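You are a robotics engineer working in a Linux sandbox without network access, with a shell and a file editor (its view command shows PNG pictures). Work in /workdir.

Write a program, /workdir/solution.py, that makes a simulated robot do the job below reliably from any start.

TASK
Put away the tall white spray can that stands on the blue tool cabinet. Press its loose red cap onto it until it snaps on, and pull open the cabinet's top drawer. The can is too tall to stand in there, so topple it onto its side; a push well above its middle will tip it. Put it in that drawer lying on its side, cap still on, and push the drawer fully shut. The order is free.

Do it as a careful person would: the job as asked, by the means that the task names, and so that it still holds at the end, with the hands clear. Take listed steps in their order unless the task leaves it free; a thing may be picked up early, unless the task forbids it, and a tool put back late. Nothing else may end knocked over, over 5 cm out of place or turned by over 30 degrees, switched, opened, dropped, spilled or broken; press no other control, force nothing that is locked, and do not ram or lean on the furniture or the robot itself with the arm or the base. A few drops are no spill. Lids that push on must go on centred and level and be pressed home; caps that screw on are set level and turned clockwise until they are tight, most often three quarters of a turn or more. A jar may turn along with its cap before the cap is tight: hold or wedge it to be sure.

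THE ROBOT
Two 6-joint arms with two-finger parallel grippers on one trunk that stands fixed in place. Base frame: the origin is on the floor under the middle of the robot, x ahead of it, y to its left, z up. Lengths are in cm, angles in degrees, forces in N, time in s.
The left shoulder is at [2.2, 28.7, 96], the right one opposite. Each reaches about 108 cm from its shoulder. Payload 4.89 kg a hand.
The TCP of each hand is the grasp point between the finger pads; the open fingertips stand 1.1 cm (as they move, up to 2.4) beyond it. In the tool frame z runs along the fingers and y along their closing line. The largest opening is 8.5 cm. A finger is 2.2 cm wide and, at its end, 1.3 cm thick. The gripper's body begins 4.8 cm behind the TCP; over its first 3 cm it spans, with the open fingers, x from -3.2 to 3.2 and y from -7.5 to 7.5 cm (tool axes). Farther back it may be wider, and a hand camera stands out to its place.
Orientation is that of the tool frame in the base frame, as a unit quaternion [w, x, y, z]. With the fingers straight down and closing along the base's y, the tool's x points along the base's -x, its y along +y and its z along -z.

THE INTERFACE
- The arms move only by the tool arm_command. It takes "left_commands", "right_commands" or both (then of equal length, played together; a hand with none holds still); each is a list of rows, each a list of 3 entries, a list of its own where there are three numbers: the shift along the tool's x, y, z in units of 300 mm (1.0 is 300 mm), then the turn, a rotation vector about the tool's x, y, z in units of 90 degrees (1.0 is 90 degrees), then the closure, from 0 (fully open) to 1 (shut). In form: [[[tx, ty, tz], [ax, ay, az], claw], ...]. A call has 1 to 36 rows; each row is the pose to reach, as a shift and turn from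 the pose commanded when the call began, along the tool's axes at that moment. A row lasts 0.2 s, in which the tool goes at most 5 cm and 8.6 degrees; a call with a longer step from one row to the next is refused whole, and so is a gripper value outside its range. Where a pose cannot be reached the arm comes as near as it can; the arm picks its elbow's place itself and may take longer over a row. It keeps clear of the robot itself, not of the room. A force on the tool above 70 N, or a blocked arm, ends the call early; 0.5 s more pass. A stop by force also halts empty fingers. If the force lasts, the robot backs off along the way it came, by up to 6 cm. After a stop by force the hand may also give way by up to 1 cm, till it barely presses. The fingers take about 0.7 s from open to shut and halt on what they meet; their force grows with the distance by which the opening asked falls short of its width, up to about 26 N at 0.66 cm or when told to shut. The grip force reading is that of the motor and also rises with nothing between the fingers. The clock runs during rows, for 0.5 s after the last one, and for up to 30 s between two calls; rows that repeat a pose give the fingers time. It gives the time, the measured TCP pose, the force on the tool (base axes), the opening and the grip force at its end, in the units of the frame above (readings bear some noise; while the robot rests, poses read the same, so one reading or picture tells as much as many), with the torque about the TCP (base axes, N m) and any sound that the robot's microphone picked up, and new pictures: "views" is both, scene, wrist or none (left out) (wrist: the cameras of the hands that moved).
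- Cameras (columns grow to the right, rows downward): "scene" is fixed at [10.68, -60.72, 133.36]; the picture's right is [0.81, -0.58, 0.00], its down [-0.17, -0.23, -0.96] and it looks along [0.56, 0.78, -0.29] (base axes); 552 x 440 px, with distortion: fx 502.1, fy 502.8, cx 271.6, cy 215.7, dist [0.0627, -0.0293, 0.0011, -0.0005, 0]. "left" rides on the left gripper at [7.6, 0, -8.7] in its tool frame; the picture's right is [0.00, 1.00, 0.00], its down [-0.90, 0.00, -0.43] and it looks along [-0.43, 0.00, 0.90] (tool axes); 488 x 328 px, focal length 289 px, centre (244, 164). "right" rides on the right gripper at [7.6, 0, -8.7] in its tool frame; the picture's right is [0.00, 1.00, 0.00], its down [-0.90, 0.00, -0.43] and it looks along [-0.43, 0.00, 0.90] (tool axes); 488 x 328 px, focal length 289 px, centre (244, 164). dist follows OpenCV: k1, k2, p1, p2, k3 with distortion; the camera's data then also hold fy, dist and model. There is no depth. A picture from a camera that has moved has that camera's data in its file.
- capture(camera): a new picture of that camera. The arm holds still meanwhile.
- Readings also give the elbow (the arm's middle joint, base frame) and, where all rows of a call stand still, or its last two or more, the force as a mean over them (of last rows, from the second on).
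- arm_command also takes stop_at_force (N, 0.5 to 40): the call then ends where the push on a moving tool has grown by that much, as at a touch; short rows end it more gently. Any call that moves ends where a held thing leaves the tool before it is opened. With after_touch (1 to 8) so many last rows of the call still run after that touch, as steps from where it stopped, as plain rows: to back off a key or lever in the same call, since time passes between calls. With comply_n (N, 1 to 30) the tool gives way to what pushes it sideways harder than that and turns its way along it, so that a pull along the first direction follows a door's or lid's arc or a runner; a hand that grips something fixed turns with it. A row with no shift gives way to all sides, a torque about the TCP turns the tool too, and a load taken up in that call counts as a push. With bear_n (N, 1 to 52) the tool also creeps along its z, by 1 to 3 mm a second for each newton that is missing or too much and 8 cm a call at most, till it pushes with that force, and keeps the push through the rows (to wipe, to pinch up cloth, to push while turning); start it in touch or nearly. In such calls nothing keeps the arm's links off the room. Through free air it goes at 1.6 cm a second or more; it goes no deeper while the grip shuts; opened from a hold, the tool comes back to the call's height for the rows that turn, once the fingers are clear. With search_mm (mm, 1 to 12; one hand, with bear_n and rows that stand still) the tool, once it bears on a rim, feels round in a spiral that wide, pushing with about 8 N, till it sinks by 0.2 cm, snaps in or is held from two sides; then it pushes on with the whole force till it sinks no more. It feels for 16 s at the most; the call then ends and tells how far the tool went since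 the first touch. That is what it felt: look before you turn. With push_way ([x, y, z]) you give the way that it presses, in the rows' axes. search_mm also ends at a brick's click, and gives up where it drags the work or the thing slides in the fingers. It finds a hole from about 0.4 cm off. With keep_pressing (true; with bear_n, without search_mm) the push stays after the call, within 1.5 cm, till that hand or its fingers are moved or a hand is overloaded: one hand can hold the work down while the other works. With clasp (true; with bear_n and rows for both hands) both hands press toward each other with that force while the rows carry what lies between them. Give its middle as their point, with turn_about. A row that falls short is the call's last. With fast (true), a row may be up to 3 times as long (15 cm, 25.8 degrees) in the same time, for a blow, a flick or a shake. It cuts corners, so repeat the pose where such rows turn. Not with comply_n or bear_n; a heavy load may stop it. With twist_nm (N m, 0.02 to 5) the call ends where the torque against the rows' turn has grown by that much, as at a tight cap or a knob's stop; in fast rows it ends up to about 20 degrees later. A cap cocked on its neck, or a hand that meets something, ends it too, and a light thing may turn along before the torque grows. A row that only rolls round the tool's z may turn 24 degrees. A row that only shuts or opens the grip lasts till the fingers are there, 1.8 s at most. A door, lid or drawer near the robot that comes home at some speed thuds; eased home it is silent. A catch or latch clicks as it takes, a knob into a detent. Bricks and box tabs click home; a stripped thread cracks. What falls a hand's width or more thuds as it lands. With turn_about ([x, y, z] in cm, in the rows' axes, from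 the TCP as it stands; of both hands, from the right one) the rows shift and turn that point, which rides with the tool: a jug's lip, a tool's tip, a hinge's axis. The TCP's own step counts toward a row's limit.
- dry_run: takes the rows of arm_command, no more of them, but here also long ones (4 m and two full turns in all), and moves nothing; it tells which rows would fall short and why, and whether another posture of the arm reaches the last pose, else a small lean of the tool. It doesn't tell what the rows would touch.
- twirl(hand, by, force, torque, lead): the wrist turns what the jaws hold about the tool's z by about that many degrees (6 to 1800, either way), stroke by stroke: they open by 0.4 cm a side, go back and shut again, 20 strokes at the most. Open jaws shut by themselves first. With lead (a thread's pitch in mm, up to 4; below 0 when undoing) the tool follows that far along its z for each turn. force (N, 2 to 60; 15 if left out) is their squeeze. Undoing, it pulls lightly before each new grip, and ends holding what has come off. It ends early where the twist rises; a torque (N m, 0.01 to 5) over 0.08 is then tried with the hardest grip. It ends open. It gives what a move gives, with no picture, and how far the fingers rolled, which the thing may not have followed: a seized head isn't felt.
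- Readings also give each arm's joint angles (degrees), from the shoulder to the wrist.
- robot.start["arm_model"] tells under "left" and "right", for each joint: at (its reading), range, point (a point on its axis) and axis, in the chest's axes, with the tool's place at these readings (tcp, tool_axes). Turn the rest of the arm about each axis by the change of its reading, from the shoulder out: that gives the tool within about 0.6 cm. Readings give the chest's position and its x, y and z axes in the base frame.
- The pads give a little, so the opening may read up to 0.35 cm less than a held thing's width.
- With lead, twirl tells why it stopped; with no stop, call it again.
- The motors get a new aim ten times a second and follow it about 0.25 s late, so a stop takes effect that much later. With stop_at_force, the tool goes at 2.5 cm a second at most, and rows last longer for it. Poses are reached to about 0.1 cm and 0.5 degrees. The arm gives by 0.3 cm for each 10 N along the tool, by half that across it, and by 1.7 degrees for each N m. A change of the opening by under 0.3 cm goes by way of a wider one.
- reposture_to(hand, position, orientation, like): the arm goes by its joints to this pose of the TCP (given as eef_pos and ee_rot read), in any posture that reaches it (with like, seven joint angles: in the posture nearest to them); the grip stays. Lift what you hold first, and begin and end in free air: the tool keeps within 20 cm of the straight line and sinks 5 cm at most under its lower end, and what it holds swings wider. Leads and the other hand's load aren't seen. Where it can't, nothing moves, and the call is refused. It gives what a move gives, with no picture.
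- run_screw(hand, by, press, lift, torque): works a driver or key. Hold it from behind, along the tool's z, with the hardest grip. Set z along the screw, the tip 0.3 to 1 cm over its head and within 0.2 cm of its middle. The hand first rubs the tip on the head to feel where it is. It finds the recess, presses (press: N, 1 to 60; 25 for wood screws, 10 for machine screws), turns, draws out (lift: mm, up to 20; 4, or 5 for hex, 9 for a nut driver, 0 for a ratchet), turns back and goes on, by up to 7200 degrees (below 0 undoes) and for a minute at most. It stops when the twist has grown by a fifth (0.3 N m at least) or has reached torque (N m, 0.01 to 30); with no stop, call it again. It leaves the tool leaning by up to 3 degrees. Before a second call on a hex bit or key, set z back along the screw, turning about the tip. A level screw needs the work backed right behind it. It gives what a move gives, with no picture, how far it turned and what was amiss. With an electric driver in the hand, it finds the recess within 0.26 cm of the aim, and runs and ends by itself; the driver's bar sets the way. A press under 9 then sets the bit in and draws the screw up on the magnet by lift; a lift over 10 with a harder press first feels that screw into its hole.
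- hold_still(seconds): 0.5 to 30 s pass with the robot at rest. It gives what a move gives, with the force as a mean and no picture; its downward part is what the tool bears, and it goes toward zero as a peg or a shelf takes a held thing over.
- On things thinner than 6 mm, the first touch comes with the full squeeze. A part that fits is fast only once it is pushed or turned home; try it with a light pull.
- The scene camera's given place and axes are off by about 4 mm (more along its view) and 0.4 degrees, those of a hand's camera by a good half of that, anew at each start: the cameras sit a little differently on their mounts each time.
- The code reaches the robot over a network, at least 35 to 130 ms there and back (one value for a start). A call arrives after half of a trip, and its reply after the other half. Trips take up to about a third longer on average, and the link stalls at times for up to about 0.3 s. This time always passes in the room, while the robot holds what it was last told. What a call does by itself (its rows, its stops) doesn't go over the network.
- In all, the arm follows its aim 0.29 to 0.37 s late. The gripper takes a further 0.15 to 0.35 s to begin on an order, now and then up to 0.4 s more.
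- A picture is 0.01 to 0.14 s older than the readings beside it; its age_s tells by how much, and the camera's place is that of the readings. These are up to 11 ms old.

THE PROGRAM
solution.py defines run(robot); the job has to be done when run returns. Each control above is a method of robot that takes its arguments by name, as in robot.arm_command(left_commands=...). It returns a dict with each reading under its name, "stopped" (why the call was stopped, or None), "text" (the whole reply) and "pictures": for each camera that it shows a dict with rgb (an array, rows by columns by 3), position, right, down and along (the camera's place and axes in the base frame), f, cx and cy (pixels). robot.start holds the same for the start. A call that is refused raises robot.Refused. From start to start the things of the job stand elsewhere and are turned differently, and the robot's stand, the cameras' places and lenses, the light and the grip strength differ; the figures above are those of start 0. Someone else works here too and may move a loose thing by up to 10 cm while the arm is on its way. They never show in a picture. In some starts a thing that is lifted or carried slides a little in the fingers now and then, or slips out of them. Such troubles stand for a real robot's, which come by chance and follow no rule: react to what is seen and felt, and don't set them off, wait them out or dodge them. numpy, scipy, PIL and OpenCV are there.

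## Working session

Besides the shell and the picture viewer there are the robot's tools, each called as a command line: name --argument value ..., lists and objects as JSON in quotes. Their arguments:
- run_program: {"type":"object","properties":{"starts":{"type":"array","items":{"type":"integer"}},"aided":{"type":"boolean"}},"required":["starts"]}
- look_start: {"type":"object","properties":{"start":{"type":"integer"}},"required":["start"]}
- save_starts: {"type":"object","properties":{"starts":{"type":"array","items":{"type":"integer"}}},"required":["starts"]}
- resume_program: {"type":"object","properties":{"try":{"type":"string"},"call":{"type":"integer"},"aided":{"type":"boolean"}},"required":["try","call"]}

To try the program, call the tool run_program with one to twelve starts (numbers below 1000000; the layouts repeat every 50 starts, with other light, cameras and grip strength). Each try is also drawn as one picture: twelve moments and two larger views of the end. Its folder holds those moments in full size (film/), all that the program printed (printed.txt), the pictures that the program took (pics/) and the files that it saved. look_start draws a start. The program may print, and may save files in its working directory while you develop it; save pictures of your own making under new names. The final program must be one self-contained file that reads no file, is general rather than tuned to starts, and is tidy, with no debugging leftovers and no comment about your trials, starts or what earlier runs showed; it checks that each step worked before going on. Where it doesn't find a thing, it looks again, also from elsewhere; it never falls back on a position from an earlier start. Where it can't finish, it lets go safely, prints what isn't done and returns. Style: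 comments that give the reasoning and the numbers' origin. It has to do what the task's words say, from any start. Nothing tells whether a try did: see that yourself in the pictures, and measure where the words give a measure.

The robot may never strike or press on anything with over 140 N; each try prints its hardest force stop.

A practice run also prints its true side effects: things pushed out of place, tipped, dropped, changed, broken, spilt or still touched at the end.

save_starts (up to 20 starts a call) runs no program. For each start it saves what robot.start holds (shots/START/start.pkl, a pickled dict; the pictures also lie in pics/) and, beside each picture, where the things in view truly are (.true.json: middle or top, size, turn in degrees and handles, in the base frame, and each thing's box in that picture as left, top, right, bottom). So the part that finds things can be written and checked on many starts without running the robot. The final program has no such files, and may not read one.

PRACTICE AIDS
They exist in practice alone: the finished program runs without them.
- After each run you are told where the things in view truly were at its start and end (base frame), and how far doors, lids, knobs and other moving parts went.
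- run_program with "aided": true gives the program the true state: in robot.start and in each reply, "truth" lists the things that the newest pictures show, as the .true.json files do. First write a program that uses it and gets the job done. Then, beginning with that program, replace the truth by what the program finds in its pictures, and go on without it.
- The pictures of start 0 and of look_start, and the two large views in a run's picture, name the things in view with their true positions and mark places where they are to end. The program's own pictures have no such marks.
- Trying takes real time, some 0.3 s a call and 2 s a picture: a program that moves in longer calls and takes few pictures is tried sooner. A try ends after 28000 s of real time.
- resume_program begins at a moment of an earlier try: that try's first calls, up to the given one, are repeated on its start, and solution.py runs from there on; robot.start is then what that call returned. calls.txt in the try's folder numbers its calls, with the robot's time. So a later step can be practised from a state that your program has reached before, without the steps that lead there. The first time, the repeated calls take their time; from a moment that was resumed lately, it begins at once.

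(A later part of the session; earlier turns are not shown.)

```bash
                   for line in self.reading["text"].splitlines())

    def held(self):
        """The load in the base frame."""
        tcp, tool = self.pose
        return Thing(self.load.shape, tcp + tool @ self.load.foot, tool @ self.load.axis)

    def note_load(self, thing):
        tcp, tool = self.pose
        self.load = Thing(thing.shape, (thing.foot - tcp) @ tool, thing.axis @ tool)

    def look(self):
        picture = self.robot.capture(camera=self.hand)["pictures"][self.hand]
        return View(picture, *self.pose, self.opening)

    def weigh(self):
        """The mean downward force on the tool."""
        self.reading = self.robot.hold_still(seconds=1.5)
        return -self.reading[self.hand + "_contact_force"][2]

    # Motion.

    def move(self, poses, step=4.5, touch=None):
        """Go straight from pose to pose, `step` cm a row.

        With `touch` the move ends where the push has grown by that force, and the result
        tells whether it did. Any other early end is a Setback.
        """
        rows, (tcp, tool) = [], self.aim
        for next_tcp, next_tool in poses:
            spin = Rotation.from_matrix(tool.T @ next_tool).as_rotvec()
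            count = max(1, math.ceil(max(np.linalg.norm(next_tcp - tcp) / step,
                                         np.degrees(np.linalg.norm(spin)) / 8.3)))
            rows += [(tcp + k * (next_tcp - tcp), tool @ Rotation.from_rotvec(k * spin).as_matrix())
                     for k in np.arange(1, count + 1) / count]
            tcp, tool = next_tcp, next_tool
        for first in range(0, len(rows), 36):
            if self.send(rows[first:first + 36], touch):
                return True
        return False

    def send(self, rows, touch):
        tcp, tool = self.aim
        commands = [[((p - tcp) @ tool / 30).tolist(),
                     (Rotation.from_matrix(tool.T @ axes).as_rotvec(degrees=True) / 90).tolist(),
                     1 - self.width / OPEN] for p, axes in rows]
        options = {"stop_at_force": touch} if touch else {}
        self.reading = self.robot.arm_command(**{self.hand + "_commands": commands}, **options)
        stopped = self.reading["stopped"]
        miss = np.linalg.norm(self.pose[0] - rows[-1][0])
        twist = np.degrees(Rotation.from_matrix(self.pose[1].T @ rows[-1][1]).magnitude())
        # After a stop the commanded pose is where the tool got to. Counting on from the
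        # reading also takes out whatever small errors have gathered.
        self.aim = self.pose if stopped or miss > 0.4 or twist > 1.2 else rows[-1]
        if self.load is not None and self.opening < 2 * RADIUS - 1.5:
            self.load = None
            raise Setback("the thing is no longer in the fingers")
        if stopped and not (touch and "as much as was asked" in stopped):
            raise Setback(f"the {self.hand} arm stopped: {stopped}")
        if not stopped and (miss > 2.0 or twist > 5):
            raise Setback(f"the {self.hand} arm fell short of its pose")
        return bool(stopped)

    def shift(self, vector, step=4.5, touch=None):
        return self.move([(self.aim[0] + vector, self.aim[1])], step, touch)

    def jaws(self, width):
        self.width = width
        self.move([self.aim])

    def reposture(self, joints):
        """Go by the joints, which alone can take the wrist through its singular pose."""
        tcp, tool, _ = self.chain(joints[None])
        x, y, z, w = Rotation.from_matrix(tool[0]).as_quat().tolist()
        self.reading = self.robot.reposture_to(hand=self.hand, position=tcp[0].tolist(),
                                               orientation=[w, x, y, z],
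                                               like=np.insert(joints, 2, 0.0).tolist())
        self.aim = self.pose
        if self.reading["stopped"] or np.abs(self.joints - joints).max() > 10:
            raise Setback(f"the {self.hand} arm did not reach its other posture")
E
cat > src/p4_plan.py <<'E'


# ---------------------------------------------------------------------------- planning

ENOUGH = 0.8            # the least clearance that is accepted: twice the cameras' error
AMPLE = 4.0             # more clearance than this earns nothing
STAND_OFF = 9.0         # the hand looks from this far behind a grip, its tips clear of the thing
FAR = 500.0


def furniture(cabinet):
    """The cabinet as boxes (u from, u to, v from, v to, z from, z to)."""
    half, back, face = MAT_HALF + RIM_WIDTH, MAT_DEPTH + RIM_WIDTH, FRONT_U - cabinet.drawn
    return np.array([
        (FRONT_U, back, -half, half, 0, MAT_Z),
        (FRONT_U, 0, -half, half, 0, RIM_Z), (MAT_DEPTH, back, -half, half, 0, RIM_Z),
        (0, back, -half, -MAT_HALF, 0, RIM_Z), (0, back, MAT_HALF, half, 0, RIM_Z),
        (LIP_U, 0, -half, half, 0, DRAWER_Z - 1.8),                     # the lower handles
        (LIP_U - cabinet.drawn, face, -half, half, LIP_Z - LIP_HEIGHT / 2, DRAWER_TOP),
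        (face, face + 2.0, -half, half, DRAWER_Z - 1.6, DRAWER_TOP),    # the drawer's front
        (face, 0, -half, half, DRAWER_Z - 1.6, DRAWER_Z),
        (face, 0, -half, -DRAWER_HALF, DRAWER_Z, DRAWER_TOP),
        (face, 0, DRAWER_HALF, half, DRAWER_Z, DRAWER_TOP)])


# The arms keep near the cabinet: a wall stands behind it, another 48 cm to its left and a
# shelf 35 cm to its right. These boxes, in the cabinet's frame, leave 2 cm or more to spare.
SURROUNDINGS = np.array([(47, FAR, -FAR, FAR, 0, FAR), (-FAR, FAR, 78, FAR, 0, FAR),
                         (-3, FAR, -FAR, -67, 0, FAR)])
PLATFORM = np.array([(-15, 16, -62, 62, 0, 80)])    # the arms stand on it; in the base frame


def boxes_gap(points, boxes):
    points = points[..., None, :]
    return box_gap(np.maximum(boxes[:, ::2] - points, points - boxes[:, 1::2])).min(axis=-1)


def balls_gap(centres, radii, other_centres, other_radii):
    spans = np.linalg.norm(centres[:, :, None] - other_centres[:, None], axis=-1)
    return (spans - radii[:, None] - other_radii).min(axis=(1, 2))


@dataclass
class Carry:
    """A way to move a thing: the tool's poses where it takes it and where it leaves it."""
    score: float
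    arm: Arm
    pick: tuple
    place: tuple


class Planner:
    """What is known of the scene, and the search for poses and paths that keep clear of it."""

    def __init__(self, arms):
        self.arms = arms
        self.cabinet = None
        self.things = []

    def clearance(self, arm, joints, opening, ignore=(), load=None, cabinet=None):
        """For rows of joint angles: the room between the arm and everything else."""
        centres, radii = arm.balls(joints, opening, load)
        other = next(a for a in self.arms if a is not arm)
        other_centres, other_radii = other.balls(other.joints[None], OPEN)
        hand = slice(ARM_BALLS, None)
        # The balls overstate the robot's own parts, hence the allowance for those.
        gaps = [balls_gap(centres[:, 3:], radii[3:], other_centres, other_radii) + 1.0,
                balls_gap(centres[:, hand], radii[hand], centres[:, :11], radii[:11]) + 2.5,
                (boxes_gap(centres[:, 6:], PLATFORM) - radii[6:]).min(axis=1) + 1.0]
        cabinet = cabinet or self.cabinet
        if cabinet:
            local = cabinet.local(centres[:, 3:])
            # The furniture stays put and is known to 0.3 cm, so room to it counts double.
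            gaps.append(2 * (boxes_gap(local, furniture(cabinet)) - radii[3:]).min(axis=1))
            gaps.append((boxes_gap(local, SURROUNDINGS) - radii[3:]).min(axis=1))
        gaps += [(thing.distance(centres[:, 8:]) - radii[8:]).min(axis=1)
                 for thing in self.things if thing not in ignore]
        return np.min(gaps, axis=0)

    def rate(self, arm, stages, opening, ignore=(), load=None, flipped=False, cabinet=None):
        """Score candidates, given as stages of (TCPs, tools); -inf where one is unusable."""
        solved = [arm.solve(tcps, tools, flipped) for tcps, tools in stages]
        joints = np.array([j for j, _ in solved])
        usable = np.all([ok for _, ok in solved], axis=0)
        usable &= np.ptp(joints, axis=0).max(axis=1) < 120      # no joint passes its end
        room = np.where(usable, AMPLE, -np.inf)
        for stage in joints:
            left = room >= ENOUGH
            if left.any():
                gaps = self.clearance(arm, stage[left], opening, ignore, load, cabinet)
                room[left] = np.minimum(room[left], gaps)
        stretch = np.maximum(35 - joints[..., 2].min(axis=0), 0) / 20
        return np.where(room >= ENOUGH, room - stretch - abs(joints[0, :, 5]) / 400, -np.inf)

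    def free_ground(self, points, ignore):
        """From points on the mat to the nearest other thing or the rim."""
        u, v, _ = np.moveaxis(self.cabinet.local(points), -1, 0)
        gaps = [u, MAT_DEPTH - u, MAT_HALF - abs(v)]
        gaps += [thing.distance(points + 2 * UP) for thing in self.things if thing not in ignore]
        return np.min(gaps, axis=0)

    def carry(self, thing, grips, spots, costs, ignore=(), rise=4.0, arms=None, pitched=False):
        """The best Carry of the thing to one of the spots, or None.

        A grip is (TCP, tool, cost); a spot is where the thing's middle shall be. The hand
        comes down on it from `rise` above. With `pitched` it also turns by a right angle
        about its closing line, from its tilt to the opposite one.
        """
        tcps, tools, grip_costs = (np.array(column) for column in zip(*grips))
        turns = np.arange(-180.0, 180, 15)
        spins = np.array([turn(UP, angle) for angle in turns])
        best = None
        for arm in arms or self.arms:
            backs = [(tcps - k * STAND_OFF * tools[..., 2], tools) for k in (0, 0.5, 1)]
            picks = self.rate(arm, backs + [(tcps + 2.5 * UP, tools)], OPEN, [thing]) - grip_costs
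            tried = set()
            for g in np.argsort(-picks):
                if picks[g] == -np.inf or (best and picks[g] <= best.score):
                    break
                tcp, tool = tcps[g], tools[g]
                # Grips that differ only by their yaw leave the same places open.
                kind = tuple(np.round(np.r_[tool[2], thing.axis @ tool], 2))
                if kind in tried:
                    continue
                tried.add(kind)
                pitch = turn(tool[:, 1], math.copysign(90, tool[2, 0])) if pitched else np.eye(3)
                motions = np.tile(spins @ pitch, (len(spots), 1, 1))
                ends = np.repeat(spots, len(spins), axis=0) + motions @ (tcp - thing.middle)
                axes = motions @ tool
                load = Thing(thing.shape, (thing.foot - tcp) @ tool, thing.axis @ tool)
                away = [(ends - k * STAND_OFF * axes[..., 2], axes) for k in (0, 0.5, 1)]
                places = np.minimum(
                    self.rate(arm, away, OPEN, [thing, *ignore]),
                    self.rate(arm, [(ends + k * UP, axes) for k in (2.5, rise)], 2 * RADIUS,
                              [thing, *ignore], load))
                places -= np.repeat(costs, len(spins)) + np.tile(abs(turns), len(spots)) / 300
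                p = places.argmax()
                score = min(picks[g], places[p] - grip_costs[g])
                if score > (best.score if best else -np.inf):
                    best = Carry(score, arm, (tcp, tool), (ends[p], axes[p]))
        return best

    def push(self, can, foot):
        """The best way to topple the can if it stood at the foot: (score, arm, way, tool).

        The can needs a free lane to fall in and a place where it can be picked up again.
        """
        yaws = np.arange(-180.0, 180, 10)
        ways = heading(yaws)
        # It turns about its far edge, so its top lands a radius and a length away. The
        # lane widens by 8 degrees a side for a crooked fall.
        lengths = np.linspace(5.0, CAN_HEIGHT + 1.0, 6)
        lanes = self.free_ground(foot + lengths[:, None, None] * ways, [can])
        lanes = (lanes - RADIUS - 0.14 * lengths[:, None]).min(axis=0)
        yaws, ways, lanes = yaws[lanes > 0.5], ways[lanes > 0.5], lanes[lanes > 0.5]
        best = (-np.inf, None, None, None)
        if len(yaws) == 0:
            return best
        # The foot skids back a little, which leaves the grip 9 cm along the lane.
        grips = foot + 9.0 * ways + (RADIUS - 0.3) * UP
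        regrip = np.full(len(yaws), -np.inf)
        for arm, about, tilt in product(self.arms, (0, 180), (0, 15, -15)):
            tools = np.array([tool_axes(yaw + about, tilt) for yaw in yaws])
            stages = [(grips - k * STAND_OFF * tools[..., 2], tools) for k in (0, 1)]
            regrip = np.maximum(regrip, self.rate(arm, stages, OPEN, [can]) - abs(tilt) / 30)
        for arm, (about, tilt) in product(self.arms, ((0, 0), (0, 15), (0, 30), (180, 0), (180, -15))):
            tools = np.array([tool_axes(yaw + about, tilt) for yaw in yaws])
            above, start, end = push_poses(foot, ways, tools)
            stages = [(p, tools) for p in (start, (start + end) / 2, end, end + 3 * UP)]
            scores = np.minimum(self.rate(arm, stages, PUSH_WIDTH, [can]),
                                self.rate(arm, [(above, tools)], OPEN, [can]))
            scores = np.min([scores, regrip, lanes], axis=0) - abs(tilt) / 100 - about / 600
            k = scores.argmax()
            if scores[k] > best[0]:
                best = (scores[k], arm, ways[k], tools[k])
        return best

    def raised(self, arm, joints, height):
        """Joints for the same tool axes at the height, nearer the base if out of reach."""
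        (tcp,), (tool,), _ = arm.chain(joints[None])
        inward = unit((arm.base - tcp) * [1, 1, 0])
        for back in (0, 3, 6, 10, 15):
            spot = tcp + back * inward + max(height - tcp[2], 0) * UP
            found, usable = arm.solve(spot, tool, joints[4] < 0)
            if usable and abs(found - joints).max() < 120:
                return found
        return joints

    def path(self, arm, goal, ignore=()):
        """Rows of poses from where the arm is to the goal's joints, clear of the scene.

        An empty hand keeps well away from everything, since things may have been moved. A
        load stays low, where a slip does the least harm.
        """
        start, loaded = arm.joints, arm.load is not None
        wanted, step = (AMPLE, 3.0) if loaded else (2 * AMPLE, 4.4)
        routes = [[start, goal]]
        for height in MAT_Z + np.array([8, 12, 17, 22, 27, 32, 38]):
            up, down = self.raised(arm, start, height), self.raised(arm, goal, height)
            routes += [[start, up, down, goal], [start, up, goal], [start, down, goal]]
            if arm.home is not None and not loaded and not arm.flipped:
                routes.append([start, up, arm.home, down, goal])
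        opening = 2 * RADIUS if loaded else arm.width
        least = min(ENOUGH, self.clearance(arm, np.array([start, goal]), opening, ignore, arm.load).min() - 0.3)
        best, chosen = np.inf, None
        for route in routes:
            joints = spaced(arm, route, step)
            room = self.clearance(arm, joints, opening, ignore, arm.load)
            cost = (np.maximum(wanted - room, 0) ** 2).sum() + 0.5 * len(joints)
            if room.min() >= least and cost < best:
                best, chosen = cost, joints
        if chosen is None:
            raise Setback(f"no clear path for the {arm.hand} arm")
        return list(zip(*arm.chain(chosen)[:2]))


def spaced(arm, route, step):
    """Joints along a route, a row of at most `step` cm and 8 degrees apart."""
    rows, fine = [], np.linspace(0, 1, 25)
    for start, end in zip(route, route[1:]):
        tcps, tools, _ = arm.chain(start + fine[:, None] * (end - start))
        cosines = (np.einsum("nij,nij->n", tools[1:], tools[:-1]) - 1) / 2
        turns = np.degrees(np.arccos(np.clip(cosines, -1, 1))) / (1.8 * step)
        effort = np.r_[0, np.cumsum(np.maximum(np.linalg.norm(np.diff(tcps, axis=0), axis=1) / step, turns))]
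        if effort[-1] > 0.01:
            marks = np.linspace(0, effort[-1], math.ceil(effort[-1]) + 1)[1:]
            rows += list(start + np.interp(marks, effort, fine)[:, None] * (end - start))
    return np.array(rows or [route[-1]])


# The can is pushed with the fingers a little apart: their two edges cradle it like a V and
# keep it from veering. They touch it 6 cm above its middle, where it tips and does not slide.
PUSH_WIDTH = 2.5
PUSH_HEIGHT = 14.8


def push_poses(foot, way, tool):
    """The TCP for the last look, at the start of the push and at its end."""
    front = tip_reach(PUSH_WIDTH) * tool[..., 2] + 1.1 * way       # 1.1: half a finger's width
    contact = foot + PUSH_HEIGHT * UP - (RADIUS - 0.25) * way - front
    start = contact - 2.0 * way
    # At that height the can reaches its tipping lean after 6.5 cm.
    return start + 6.0 * UP, start, contact + 8.5 * way
E
cat > src/p5_job.py <<'E'


# ---------------------------------------------------------------------------- the job

YAWS = np.arange(-180, 180, 15)
HANDLE_WIDTH = 5.5      # opening on the way to the handle: 1.5 cm to spare above and below
LEAST_DRAWN = 21.0      # the open hand is 15 cm wide and the drawer's front 2 cm thick


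def upright_grips(thing, height, tilts):
    """Grips on a standing thing. A slight tilt is best: the camera then sees beneath it."""
    return [(thing.at(height), tool_axes(yaw, tilt), abs(tilt - 15) / 50)
            for yaw, tilt in product(YAWS, tilts)]


def lying_grips(thing):
    """Grips across a lying can at its balance point; a lean is only for reach or room."""
    tcp = thing.at(BALANCE) - 0.3 * UP
    return [(tcp, turn(thing.axis, lean) @ tool_axes(yaw_of(thing.axis) + about, tilt),
             (abs(tilt) + 2 * abs(lean)) / 40)
            for about, tilt, lean in product((0, 180), (0, 10, -10, 20, -20), (0, 12, -12))]


class Job:
    def __init__(self, robot):
        self.robot = robot
        self.arms = [Arm(robot, hand) for hand in HANDS]
        self.plan = Planner(self.arms)
        self.can = self.cap = None
        self.snapped = self.stowed = self.shut = False

    @property
    def cabinet(self):
        return self.plan.cabinet

    # Getting about.

    def travel(self, arm, pose, ignore=()):
        joints, usable = arm.solve(*pose, arm.flipped)
        if not usable:
            raise Setback(f"a pose is out of the {arm.hand} arm's reach")
        arm.move(self.plan.path(arm, joints, ignore))
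        if np.linalg.norm(arm.pose[0] - pose[0]) > 0.4:
            arm.move([pose])

    def go_home(self, arm):
        if arm.flipped:
            self.flip_wrist(arm, arm.home)
        arm.width = OPEN
        if abs(arm.joints - arm.home).max() > 2:
            arm.move(self.plan.path(arm, arm.home))

    def flip_wrist(self, arm, goal):
        """Change between the usual wrist posture and the flipped one, on the way to the goal.

        A level hand at the handle needs the flipped one: in the usual one the forearm would
        dip onto the robot's platform. The change is made high up in front of the cabinet.
        """
        options = []
        for x, y, z, yaw, roll in product((30, 38), (8, 16), (122, 130), (0, 25), (90, -90)):
            spot = np.array([x, y, z]) * arm.mirror
            level, usable = arm.solve(spot, tool_axes(-yaw * arm.mirror[1], 90) @ turn(UP, roll), True)
            flipped_end = arm.joints if arm.flipped else goal
            if usable and level[5] * flipped_end[5] > 0:
                sweep = np.linspace(arm.home, level, 20)
                room = min(self.plan.clearance(arm, sweep, OPEN).min(), 3 * AMPLE)
                options.append((room - abs(level - flipped_end).max() / 50, room, level))
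        for _, room, level in sorted(options, key=lambda option: -option[0])[:5]:
            if room < ENOUGH:
                continue
            try:
                if arm.flipped:
                    arm.move(self.plan.path(arm, level))
                arm.reposture(arm.home if arm.flipped else level)
                return
            except self.robot.Refused:
                continue
        raise Setback(f"the {arm.hand} wrist cannot change its posture")

    # Looking.

    def locate_cabinet(self):
        """Look ahead with both hands, from above the height of anything on the cabinet."""
        views = []
        for yaw, tilt in ((0, 14), (0, 0), (25, 20), (-25, 20)):
            for arm in self.arms:
                self.travel(arm, (np.array([46.0, 16.0, 136.0]) * arm.mirror, tool_axes(yaw, tilt)))
            views += [arm.look() for arm in self.arms]
            self.plan.cabinet = find_cabinet(views)
            if self.cabinet:
                break
        else:
            raise Setback("the cabinet was not found")
        self.recognise(views)
        # Each arm waits as far to its side as the room allows, looking at the mat.
        for arm in self.arms:
            spots = np.array([(38, y, 137.0) for y in (30, 26, 22, 18)]) * arm.mirror
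            centre = self.cabinet.place(MAT_DEPTH / 2, 6 * arm.mirror[1], MAT_Z)
            tools = np.array([tool_axes(yaw_of(centre - spot), 22) for spot in spots])
            joints, _ = arm.solve(spots, tools)
            room = self.plan.clearance(arm, joints, OPEN)
            arm.home = joints[np.minimum(room, AMPLE).argmax()]

    def recognise(self, views):
        """Find the can, the cap if it is loose, the dish and the bottle on the mat."""
        fine, coarse = mat_spots(self.cabinet, 1.0), mat_spots(self.cabinet, 1.5)
        found = []

        def take(*candidates):
            nonlocal views
            thing = max(candidates, key=lambda candidate: candidate.score)
            if thing.score < SURE:
                return None
            found.append(thing)
            views = [view.without([thing]) for view in views]
            return thing

        self.can = take(*(search(views, shape, coarse if lying else fine, lying)
                          for shape, lying in product((BARE, CAPPED), (False, True))))
        capped = self.can is not None and self.can.shape is CAPPED
        self.cap = None if capped else take(search(views, CAP, fine))
        others = [take(search(views, shape, fine)) for shape in (DISH, BOTTLE)]
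        # A bystander that is hidden just now is kept where it was seen last.
        found += [old for old in self.plan.things
                  if old.shape in (DISH, BOTTLE) and old.shape not in [t.shape for t in found]]
        self.plan.things = found
        return self.can is not None and (capped or self.cap is not None) and all(others)

    def survey(self):
        """Look over the mat from both homes, and from nearer places if something is missing."""
        for arm in self.arms:
            self.go_home(arm)
        views = [arm.look() for arm in self.arms]
        if self.recognise(views):
            return
        for v, arm in ((-10, self.arms[0]), (10, self.arms[1])):
            target = self.cabinet.place(MAT_DEPTH / 2, v, MAT_Z)
            for distance in (22, 30, 38, 46):
                toward = unit((target - [0, 0.3 * arm.base[1], 0]) * [1, 1, 0])
                pose = (target - distance * toward + 36 * UP,
                        tool_axes(yaw_of(toward), 0.8 * distance - 6))
                if self.plan.rate(arm, [(pose[0][None], pose[1][None])], OPEN)[0] > 0:
                    self.travel(arm, pose)
                    views.append(arm.look())
                    self.go_home(arm)
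                    break
            if self.recognise(views):
                return

    def look_into_drawer(self, arm):
        """A view straight down on the drawer's middle."""
        yaw = self.cabinet.yaw
        tools = np.array([tool_axes(yaw + about, -20) for about in (0, 30, -30)] * 3)
        tcps = self.cabinet.place(2 - self.cabinet.drawn / 2, 0, np.repeat([132, 126, 120], 3))
        scores = self.plan.rate(arm, [(tcps, tools)], OPEN) - np.arange(9) / 2
        if scores.max() == -np.inf:
            raise Setback("there is no place from which to look into the drawer")
        arm.width = OPEN
        self.travel(arm, (tcps[scores.argmax()], tools[scores.argmax()]))
        return arm.look()

    def look_again(self, arm, thing):
        """Refit the thing from close by; someone may have moved it meanwhile."""
        found = find_again(arm.look(), thing, self.plan.things)
        if found is None:
            raise Setback("a thing is not where it was seen")
        return found

    # Handling.

    def pick(self, arm, thing, pose):
        """Take the thing with the planned grip, corrected by a last look, and lift it clear."""
        tcp, tool = pose
        self.travel(arm, (tcp - STAND_OFF * tool[:, 2], tool))
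        found = self.look_again(arm, thing)
        spin = np.eye(3) if thing.upright else turn(UP, yaw_of(found.axis) - yaw_of(thing.axis))
        tcp, tool = found.middle + spin @ (tcp - thing.middle), spin @ tool
        arm.move([(tcp - STAND_OFF * tool[:, 2], tool)])
        if arm.move([(tcp, tool)], 1.0, touch=6):
            raise Setback("the fingers met something on the way to their grip")
        arm.jaws(0.0)
        if abs(arm.opening - 2 * RADIUS) > 0.6:
            raise Setback(f"the grip is {arm.opening:.1f} cm wide, not {2 * RADIUS:.1f}")
        # The closing jaws have centred the thing between them.
        found.foot = found.foot - tool[:, 1] * ((found.middle - arm.pose[0]) @ tool[:, 1])
        arm.note_load(found)
        arm.source = arm.aim
        self.plan.things.remove(thing)
        arm.shift(2.5 * UP, 1.5)

    def set_down(self, arm, pose):
        """Bring the load over the pose, lower it till it touches, let go and back out."""
        tcp, tool = pose
        self.travel(arm, (tcp + 2.5 * UP, tool))
        if not arm.shift(-4.5 * UP, 0.4, touch=4):
            raise Setback("nothing took the load where it was to be set down")
        self.release(arm)

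    def release(self, arm):
        if arm.load is not None:
            self.plan.things.append(arm.held())
        arm.load = None
        arm.jaws(OPEN)
        arm.shift(-STAND_OFF * arm.aim[1][:, 2], 2.5)

    def move_can(self, spots, costs):
        """Stand the can on one of the spots; a capped can is held by its cap."""
        can = self.can
        # As deep as the palm allows, which begins 4.8 cm behind the TCP.
        height = CAN_HEIGHT - 2.6 if can.shape is CAPPED else NOZZLE - 4.2
        carry = self.plan.carry(can, upright_grips(can, height, (0, 15, 25, 35, 45)),
                                spots + can.shape.length / 2 * UP, costs)
        if carry is None:
            raise Setback("the can cannot be moved to a better place")
        self.pick(carry.arm, can, carry.pick)
        self.set_down(carry.arm, carry.place)
        print("The can is moved to a place with more room.")

    def roomy_spots(self, thing):
        """Places on the mat for the thing, with costs: far from other things, near the arms."""
        spots = mat_spots(self.cabinet, 3.0, 7.0)
        room = np.minimum(self.plan.free_ground(spots, [thing]), 12)
        reach = np.min([np.linalg.norm(spots - arm.base, axis=1) for arm in self.arms], axis=0)
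        costs = (12 - room) / 3 + np.maximum(reach - 68, 0) / 6
        best = np.argsort(costs)[:6]
        return spots[best], costs[best]

    # The steps.

    def plan_capping(self, grips, cap, arms=None):
        seat = self.can.at(SEAT + CAP_HEIGHT / 2)
        # The cap comes down from 1.5 cm over the nozzle.
        return self.plan.carry(cap, grips, seat[None], np.zeros(1), [self.can],
                               NOZZLE - SEAT + 1.5, arms)

    def fit_cap(self):
        # Held 3 cm over its edge, the cap reaches below the fingertips.
        carry = self.plan_capping(upright_grips(self.cap, 3.0, (0, 15, 25, 35, 42)), self.cap)
        if carry is None or carry.score < 0.5:
            self.move_can(*self.roomy_spots(self.can))
            return
        arm, (tcp, tool) = carry.arm, carry.place
        self.pick(arm, self.cap, carry.pick)
        self.travel(arm, (tcp + (NOZZLE - SEAT + 1.5) * UP, tool))
        view = arm.look()
        cap = fit_held(view, arm.held(), arm.pose[1])
        if cap.score < SURE:
            raise Setback("the cap is not seen in the fingers")
        arm.note_load(cap)
        can = find_again(view.without([cap]), self.can, self.plan.things)
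        if can is None:
            raise Setback("the can is not where it was seen")
        # Level the cap if it has turned in the fingers, and centre it over the can.
        lean = math.degrees(math.asin(np.cross(cap.axis, UP) @ tool[:, 1]))
        tool = turn(tool[:, 1], lean if abs(lean) > 5 else 0) @ tool
        arm.move([(can.at(NOZZLE + 1.0) - tool @ arm.load.foot, tool)], 1.5)
        self.press_cap(arm, NOZZLE + 1.0 - SEAT)

    def press_cap(self, arm, height):
        """Press the held cap home from so far above its seat. The dome centres it."""
        bottom = arm.aim[0] - (height + 1.5) * UP
        for force in (22, 32):      # it snaps at about 15 N
            arm.move([(bottom, arm.aim[1])], 0.3, touch=force)
            self.snapped = arm.heard("snap")
            if self.snapped:
                break
        else:
            # No sound: a light pull tells, since the can weighs 2.7 N and the cap next to nothing.
            arm.shift(1.5 * UP, 0.5)
            self.snapped = arm.weigh() > 1.5
            arm.shift(-3 * UP, 0.3, touch=4)
        arm.load = None
        self.release(arm)
        if not self.snapped:
            raise Setback("the cap did not snap on")
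        print("The cap is snapped on.")

    def open_drawer(self):
        """Pinch the handle from above and below with a level hand, and pull."""
        cabinet, options = self.cabinet, []
        outward = -cabinet.axes[:, 0]
        choices = list(product((-10, 0, 10), range(-40, 41, 10), (90, -90)))
        tools = np.array([tool_axes(cabinet.yaw + yaw, 90) @ turn(UP, roll) for _, yaw, roll in choices])
        # With the TCP at the lip the tips stay 0.7 cm short of the drawer's face.
        tcps = cabinet.place(LIP_U - 0.1 - cabinet.drawn, np.array([c[0] for c in choices]), LIP_Z)
        costs = np.array([abs(v) / 20 + abs(yaw) / 30 for v, yaw, _ in choices])
        shut = Cabinet(cabinet.origin, cabinet.yaw)
        for arm, drawn in product(self.arms, (26, 24, 22)):
            pull = drawn - cabinet.drawn
            stages = [(tcps + k * outward, tools) for k in (5, pull / 2 + 5, pull, pull + 4)]
            stages.append((tcps + (pull + 4) * outward + 10 * UP, tools))
            scores = self.plan.rate(arm, stages, HANDLE_WIDTH, flipped=True, cabinet=shut) - costs
            options.append((scores.max() + drawn / 4, arm, pull, scores.argmax()))
        score, arm, pull, k = max(options, key=lambda option: option[0])
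        if score == -np.inf:
            raise Setback("neither hand can reach the drawer's handle")
        tcp, tool = tcps[k], tools[k]
        self.flip_wrist(arm, arm.solve(tcp, tool, True)[0])
        arm.width = HANDLE_WIDTH
        self.travel(arm, (tcp + 5 * outward, tool))
        try:
            if arm.move([(tcp, tool)], 1.0, touch=8):
                raise Setback("the fingers met something at the handle")
            arm.jaws(0.0)
            if abs(arm.opening - LIP_HEIGHT) > 0.6:
                raise Setback("the handle is not between the fingers")
            # The catch yields at 10 N; more than 30 would be forcing it.
            stuck = arm.shift(pull * outward, 1.0, touch=30)
            cabinet.drawn += (arm.pose[0] - tcp) @ outward
            if stuck or abs(arm.opening - LIP_HEIGHT) > 0.6:
                raise Setback("the drawer did not follow the pull")
        finally:
            arm.jaws(HANDLE_WIDTH)
            arm.shift(4 * outward, 2.0)
        self.go_home(arm)
        self.check_drawer(arm)
        print(f"The drawer is open by {cabinet.drawn:.0f} cm.")

    def check_drawer(self, arm):
        view = self.look_into_drawer(arm)
        drawn = measure_drawer(view, self.cabinet)
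        if drawn is not None and abs(drawn - self.cabinet.drawn) > 1.0:
            self.cabinet.drawn = max(drawn, 0.0)
        return view

    def topple(self):
        can = self.can
        score, arm, way, tool = self.plan.push(can, can.foot)
        if score < 2.0:
            spots = mat_spots(self.cabinet, 4.0, 6.0)
            spots = spots[self.plan.free_ground(spots, [can]) > RADIUS + 2.5]
            spans = np.linalg.norm(spots - can.foot, axis=1)
            better = []
            for i in np.argsort(spans):
                gain = self.plan.push(can, spots[i])[0]
                if gain > max(score + 1.0, 0.5):
                    better.append((spans[i] / 40 + AMPLE - gain, i))
                if sum(cost < 2.0 for cost, _ in better) >= 3:
                    break
            if better:
                costs, picked = zip(*sorted(better)[:4])
                self.move_can(spots[list(picked)], np.array(costs))
                return
        if arm is None:
            raise Setback("there is no room to topple the can")
        self.travel(arm, (push_poses(can.foot, way, tool)[0], tool))
        above, start, end = push_poses(self.look_again(arm, can).foot, way, tool)
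        arm.width = PUSH_WIDTH
        arm.move([(above, tool)] * 4)       # the fingers close before they go down
        blocked = arm.move([(start, tool)], 1.0, touch=5) or arm.move([(end, tool)], 0.5, touch=8)
        if blocked:
            raise Setback("the push met more resistance than the can offers")
        self.plan.things.remove(can)
        arm.shift(3 * UP)
        print("The can is pushed over.")

    def stow(self):
        cabinet, can = self.cabinet, self.can
        # Midway between the drawer's front panel and the cabinet's face.
        across = np.array([0, -7, 7, -14, 14])
        spots = cabinet.place(FRONT_U + 1.0 - cabinet.drawn / 2, across, DRAWER_Z + RADIUS)
        carry = self.plan.carry(can, lying_grips(can), spots, abs(across) / 30, rise=14.0)
        if carry is None:
            raise Setback("the lying can cannot be taken to the drawer")
        self.pick(carry.arm, can, carry.pick)
        self.set_down(carry.arm, carry.place)
        if not self.check_stowed(carry.arm):
            raise Setback("the can is not seen lying in the drawer with its cap on")
        print("The can lies in the drawer with its cap on.")

    def check_stowed(self, arm):
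        view = self.check_drawer(arm)
        spots = grid(self.cabinet, 2 - self.cabinet.drawn, 3, DRAWER_HALF - 2, DRAWER_Z, 1.5)
        can = max((search([view], shape, spots, True) for shape in (CAPPED, BARE)),
                  key=lambda thing: thing.score)
        self.stowed = can.shape is CAPPED and can.score > SURE
        return self.stowed

    def shut_drawer(self):
        """Push on the handle with the shut fingers until the drawer stands against its stop."""
        cabinet, options = self.cabinet, []
        inward = cabinet.axes[:, 0]
        choices = list(product((-12, -6, 0, 6, 12), (10, 20, 30)))
        tools = np.array([tool_axes(cabinet.yaw, tilt) for _, tilt in choices])
        # The fingertips' leading edge meets the middle of the lip.
        edges = tip_reach(0) * tools[..., 2] - 1.1 * tools[..., 0]
        ends = cabinet.place(LIP_U, np.array([v for v, _ in choices]), LIP_Z - 0.2) - edges
        starts = ends - (cabinet.drawn + 3.0) * inward
        costs = np.array([abs(v) / 20 + tilt / 40 for v, tilt in choices])
        shut = Cabinet(cabinet.origin, cabinet.yaw)
        for arm in self.arms:
            stages = [(p, tools) for p in (starts + 8 * UP, starts, (starts + ends) / 2, ends - 3 * inward)]
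            scores = self.plan.rate(arm, stages, 0.0, cabinet=shut) - costs
            options.append((scores.max(), arm, scores.argmax()))
        score, arm, k = max(options, key=lambda option: option[0])
        if score == -np.inf:
            raise Setback("neither hand can push the drawer")
        arm.width = 0.0
        self.travel(arm, (starts[k] + 8 * UP, tools[k]))
        if arm.move([(starts[k], tools[k])], 1.0, touch=6):
            raise Setback("the fingers met something in front of the drawer")
        # The drawer runs at under 4 N and draws itself in over the last 1.5 cm.
        touched = arm.move([(ends[k] + 1.5 * inward, tools[k])], 1.0, touch=12)
        cabinet.drawn = max((ends[k] - arm.pose[0]) @ inward, 0.0)
        arm.shift(-4 * inward, 2.0)
        arm.shift(8 * UP)
        self.check_drawer(arm)
        self.shut = touched and cabinet.drawn < 1.0
        if not self.shut:
            self.stowed = False
            raise Setback(f"the drawer still stands out by {cabinet.drawn:.1f} cm")
        print("The drawer is shut.")

    def next_step(self):
        """Look at how things stand and do what is next."""
        if self.cabinet is None:
            self.locate_cabinet()
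        if self.stowed:
            for arm in self.arms:
                self.go_home(arm)
            self.shut_drawer()
            return
        if self.snapped and self.cabinet.drawn < LEAST_DRAWN:
            for arm in self.arms:
                self.go_home(arm)
            self.open_drawer()
            return
        self.survey()
        if self.can is None:
            if not (self.cabinet.drawn > 5 and self.check_stowed(self.arms[0])):
                raise Setback("the can is not found")
        elif self.can.shape is BARE:
            self.snapped = False
            if self.cap is None:
                raise Setback("the cap is not found")
            self.fit_cap()
        elif self.can.upright:
            self.topple()
        else:
            self.stow()

    def let_go(self):
        """After a setback: put a load back where it came from, and back the hands out."""
        for arm in self.arms:
            if arm.load is not None:
                self.set_down(arm, arm.source)
            elif arm.pose[0][2] < MAT_Z + CAN_HEIGHT and not arm.flipped:
                if arm.width == 0.0 and arm.opening > 1.0:
                    arm.jaws(OPEN)
                arm.shift(-5 * arm.aim[1][:, 2], 2.0)

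    def left_to_do(self):
        steps = (("snapping the cap on", self.snapped), ("laying the can in the drawer", self.stowed),
                 ("shutting the drawer", self.shut))
        return [step for step, done in steps if not done]


def run(robot):
    job = Job(robot)
    setbacks = 0
    for _ in range(30):
        try:
            job.next_step()
        except (Setback, robot.Refused) as trouble:
            print("Setback:", trouble)
            setbacks += 1
            job.let_go()
        if job.shut or setbacks >= 8:
            break
    for arm in job.arms:
        if arm.home is not None:
            job.go_home(arm)
    undone = job.left_to_do()
    print("Not done: " + ", ".join(undone) + "." if undone else "The can is put away.")
E
python3 - <<'E'
s=open('src/p2_see.py').read()
s=s.replace('''def hiding(''','''def fit_held(view, thing, tool):
    """A held thing's pose: it can slide along the pads and turn about the closing line."""
    def posed(v):
        axis = turn(tool[:, 1], 15 * v[2]) @ thing.axis
        middle = thing.middle + v[0] * tool[:, 0] + v[1] * tool[:, 2]
        return Thing(thing.shape, middle - thing.shape.length / 2 * axis, axis)

    return refine([view], posed, 3)


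def hiding(''')
open('src/p2_see.py','w').write(s)
E
cat > dev/wrap.py <<'E'


# ======== development wrapper (not part of the final program) ========
import pickle, time, traceback, builtins
_LOG = open('log.txt', 'w')
def log(*a):
    builtins.print(*a, file=_LOG, flush=True)
def print(*a):
    log('>>>', *a)
    if str(a[0]).startswith(('Setback', 'Not done', 'CRASH')): builtins.print(*a)
def _tr(L):
    out = []
    for t in L.get('truth', []):
        if 'can' in t['name'] or t.get('size', [0])[0] == 6.6: out.append(f"{t['name'][-3:]}{t['centre']}t{t['tilt']}")
        elif t['name'].startswith('top') and t['now']: out.append(f"dr{t['now']}")
    return ' '.join(out)
class _Rec:
    def __init__(s, r): s._r = r; s.n = 0; s.pics = []
    def __getattr__(s, k):
        f = getattr(s._r, k)
        if k in ('start', 'Refused'): return f
        def g(**kw):
            s.n += 1
            try: L = f(**kw)
            except s._r.Refused as e:
                log(s.n, k, 'REFUSED', e); raise
            h = kw.get('hand') or kw.get('camera') or ('left' if 'left_commands' in kw else 'right')
            if k == 'capture': log(s.n, 'capture', h, _tr(L)); return L
            extra = [l[:150] for l in L['text'].split('\n') if not l.startswith(('t:', 'left', 'right', 'chest', 'pictures')) and 'as much as was asked' not in l]
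            log(s.n, k[:3], h[0], len(kw.get(h + '_commands', [])), 't', L['t'], L[h + '_eef_pos'], 'F', L[h + '_contact_force'], 'w', L[h + '_opening'], 'TOUCH' if L['stopped'] else '', kw.get('stop_at_force', ''), extra or '', _tr(L))
            return L
        return g
def _desc(t):
    if t is None: return 'None'
    nm = [k for k in ('BARE', 'CAPPED', 'CAP', 'DISH', 'BOTTLE') if globals()[k] is t.shape][0]
    return f"{nm}{np.round(t.middle, 1).tolist()}" + ('' if t.axis[2] > 0.999 else f"ax{np.round(t.axis, 2).tolist()}") + f"s{t.score:.2f}"
def _hook(owner, name, fmt):
    f = owner[name] if isinstance(owner, dict) else getattr(owner, name)
    def g(*a, **k):
        t0 = time.process_time(); r = f(*a, **k); m = fmt(r, *a)
        if m: log('   ', name, m, f'({time.process_time() - t0:.1f}s)')
        return r
    if isinstance(owner, dict): owner[name] = g
    else: setattr(owner, name, g)
_hook(Job, 'recognise', lambda r, j, *a: f"{r} " + ' '.join(_desc(t) for t in j.plan.things))
_hook(globals(), 'find_cabinet', lambda r, *a: str(r))
_hook(globals(), 'find_again', lambda r, v, t, *a: _desc(t) + ' -> ' + _desc(r))
_hook(globals(), 'fit_held', lambda r, v, t, *a: _desc(t) + ' -> ' + _desc(r))
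_hook(globals(), 'measure_drawer', lambda r, v, c: f'{r} vs {c.drawn:.2f}')
_hook(Planner, 'carry', lambda r, *a: 'None' if r is None else f"{r.score:.1f} {r.arm.hand} pick {np.round(r.pick[0], 1)} z{np.round(r.pick[1][:, 2], 2)} place {np.round(r.place[0], 1)} z{np.round(r.place[1][:, 2], 2)}")
_hook(Planner, 'push', lambda r, p, can, foot: foot is can.foot and f"{r[0]:.1f} {r[1] and r[1].hand} {r[2]}")
_PICS = []
_Vinit = View.__init__
def _vi(self, picture, tcp, tool, opening):
    _PICS.append((picture, tcp, tool, opening)); _Vinit(self, picture, tcp, tool, opening)
View.__init__ = _vi
_run = run
def run(robot):
    try: _run(_Rec(robot))
    except Exception:
        print('CRASH', traceback.format_exc())
    pickle.dump(_PICS, open('views.pkl', 'wb'))
E
cat > dev/build.sh <<'E'
#!/bin/bash
cd /workdir; cat src/p1_head.py src/p2_see.py src/p3_arm.py src/p4_plan.py src/p5_job.py > dev/clean.py
if [ "$1" = final ]; then cp dev/clean.py solution.py; else cat dev/clean.py dev/wrap.py $1 > solution.py; fi
python3 -m py_compile solution.py
E
chmod +x dev/build.sh; dev/build.sh
python3 - <<'E'
import pickle,sys,types
sys.path.insert(0,'/workdir/dev')
from clean import *
np.set_printoptions(precision=2,suppress=True)
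r=types.SimpleNamespace(start=pickle.load(open('shots/0/start.pkl','rb')))
for h in HANDS:
    a=Arm(r,h); print(a.joints,r.start[h+'_joint angles'])
    for fl in (False,True):
        T=tool_axes(30,50)@turn(UP,40); p=np.array([50,5,110.]); q,ok=a.solve(p,T,fl); t,R,_=a.chain(q[None]); print(q,ok,abs(t-p).max(),abs(R-T).max())
    T=tool_axes(0,45); print(turn(T[:,1],math.copysign(90,T[2,0]))@T[:,2])
E
```

```text
[22.34 -9.63 71.72 62.09 90.   22.34] [22.3, -9.7, 0.0, 71.8, 62.1, 90.0, 22.3]
[ 36.91   6.75 114.39 170.94  95.29  44.45] True 7.105427357601002e-15 2.220446049250313e-16
[  36.91   16.98   78.07  -35.16  -95.29 -135.55] True 7.105427357601002e-15 2.220446049250313e-16
[0.71 0.   0.71]
[16.1  -5.96 82.42 76.46 90.   16.1 ] [16.1, -5.9, 0.0, 82.4, 76.5, 90.0, 16.1]
[ 44.52   9.18 103.98 130.82 137.58  26.68] True 2.842170943040401e-14 4.440892098500626e-16
[  44.52   32.47   62.3   -67.58 -137.58 -153.32] False 1.4210854715202004e-14 2.220446049250313e-16
[0.71 0.   0.71]
```

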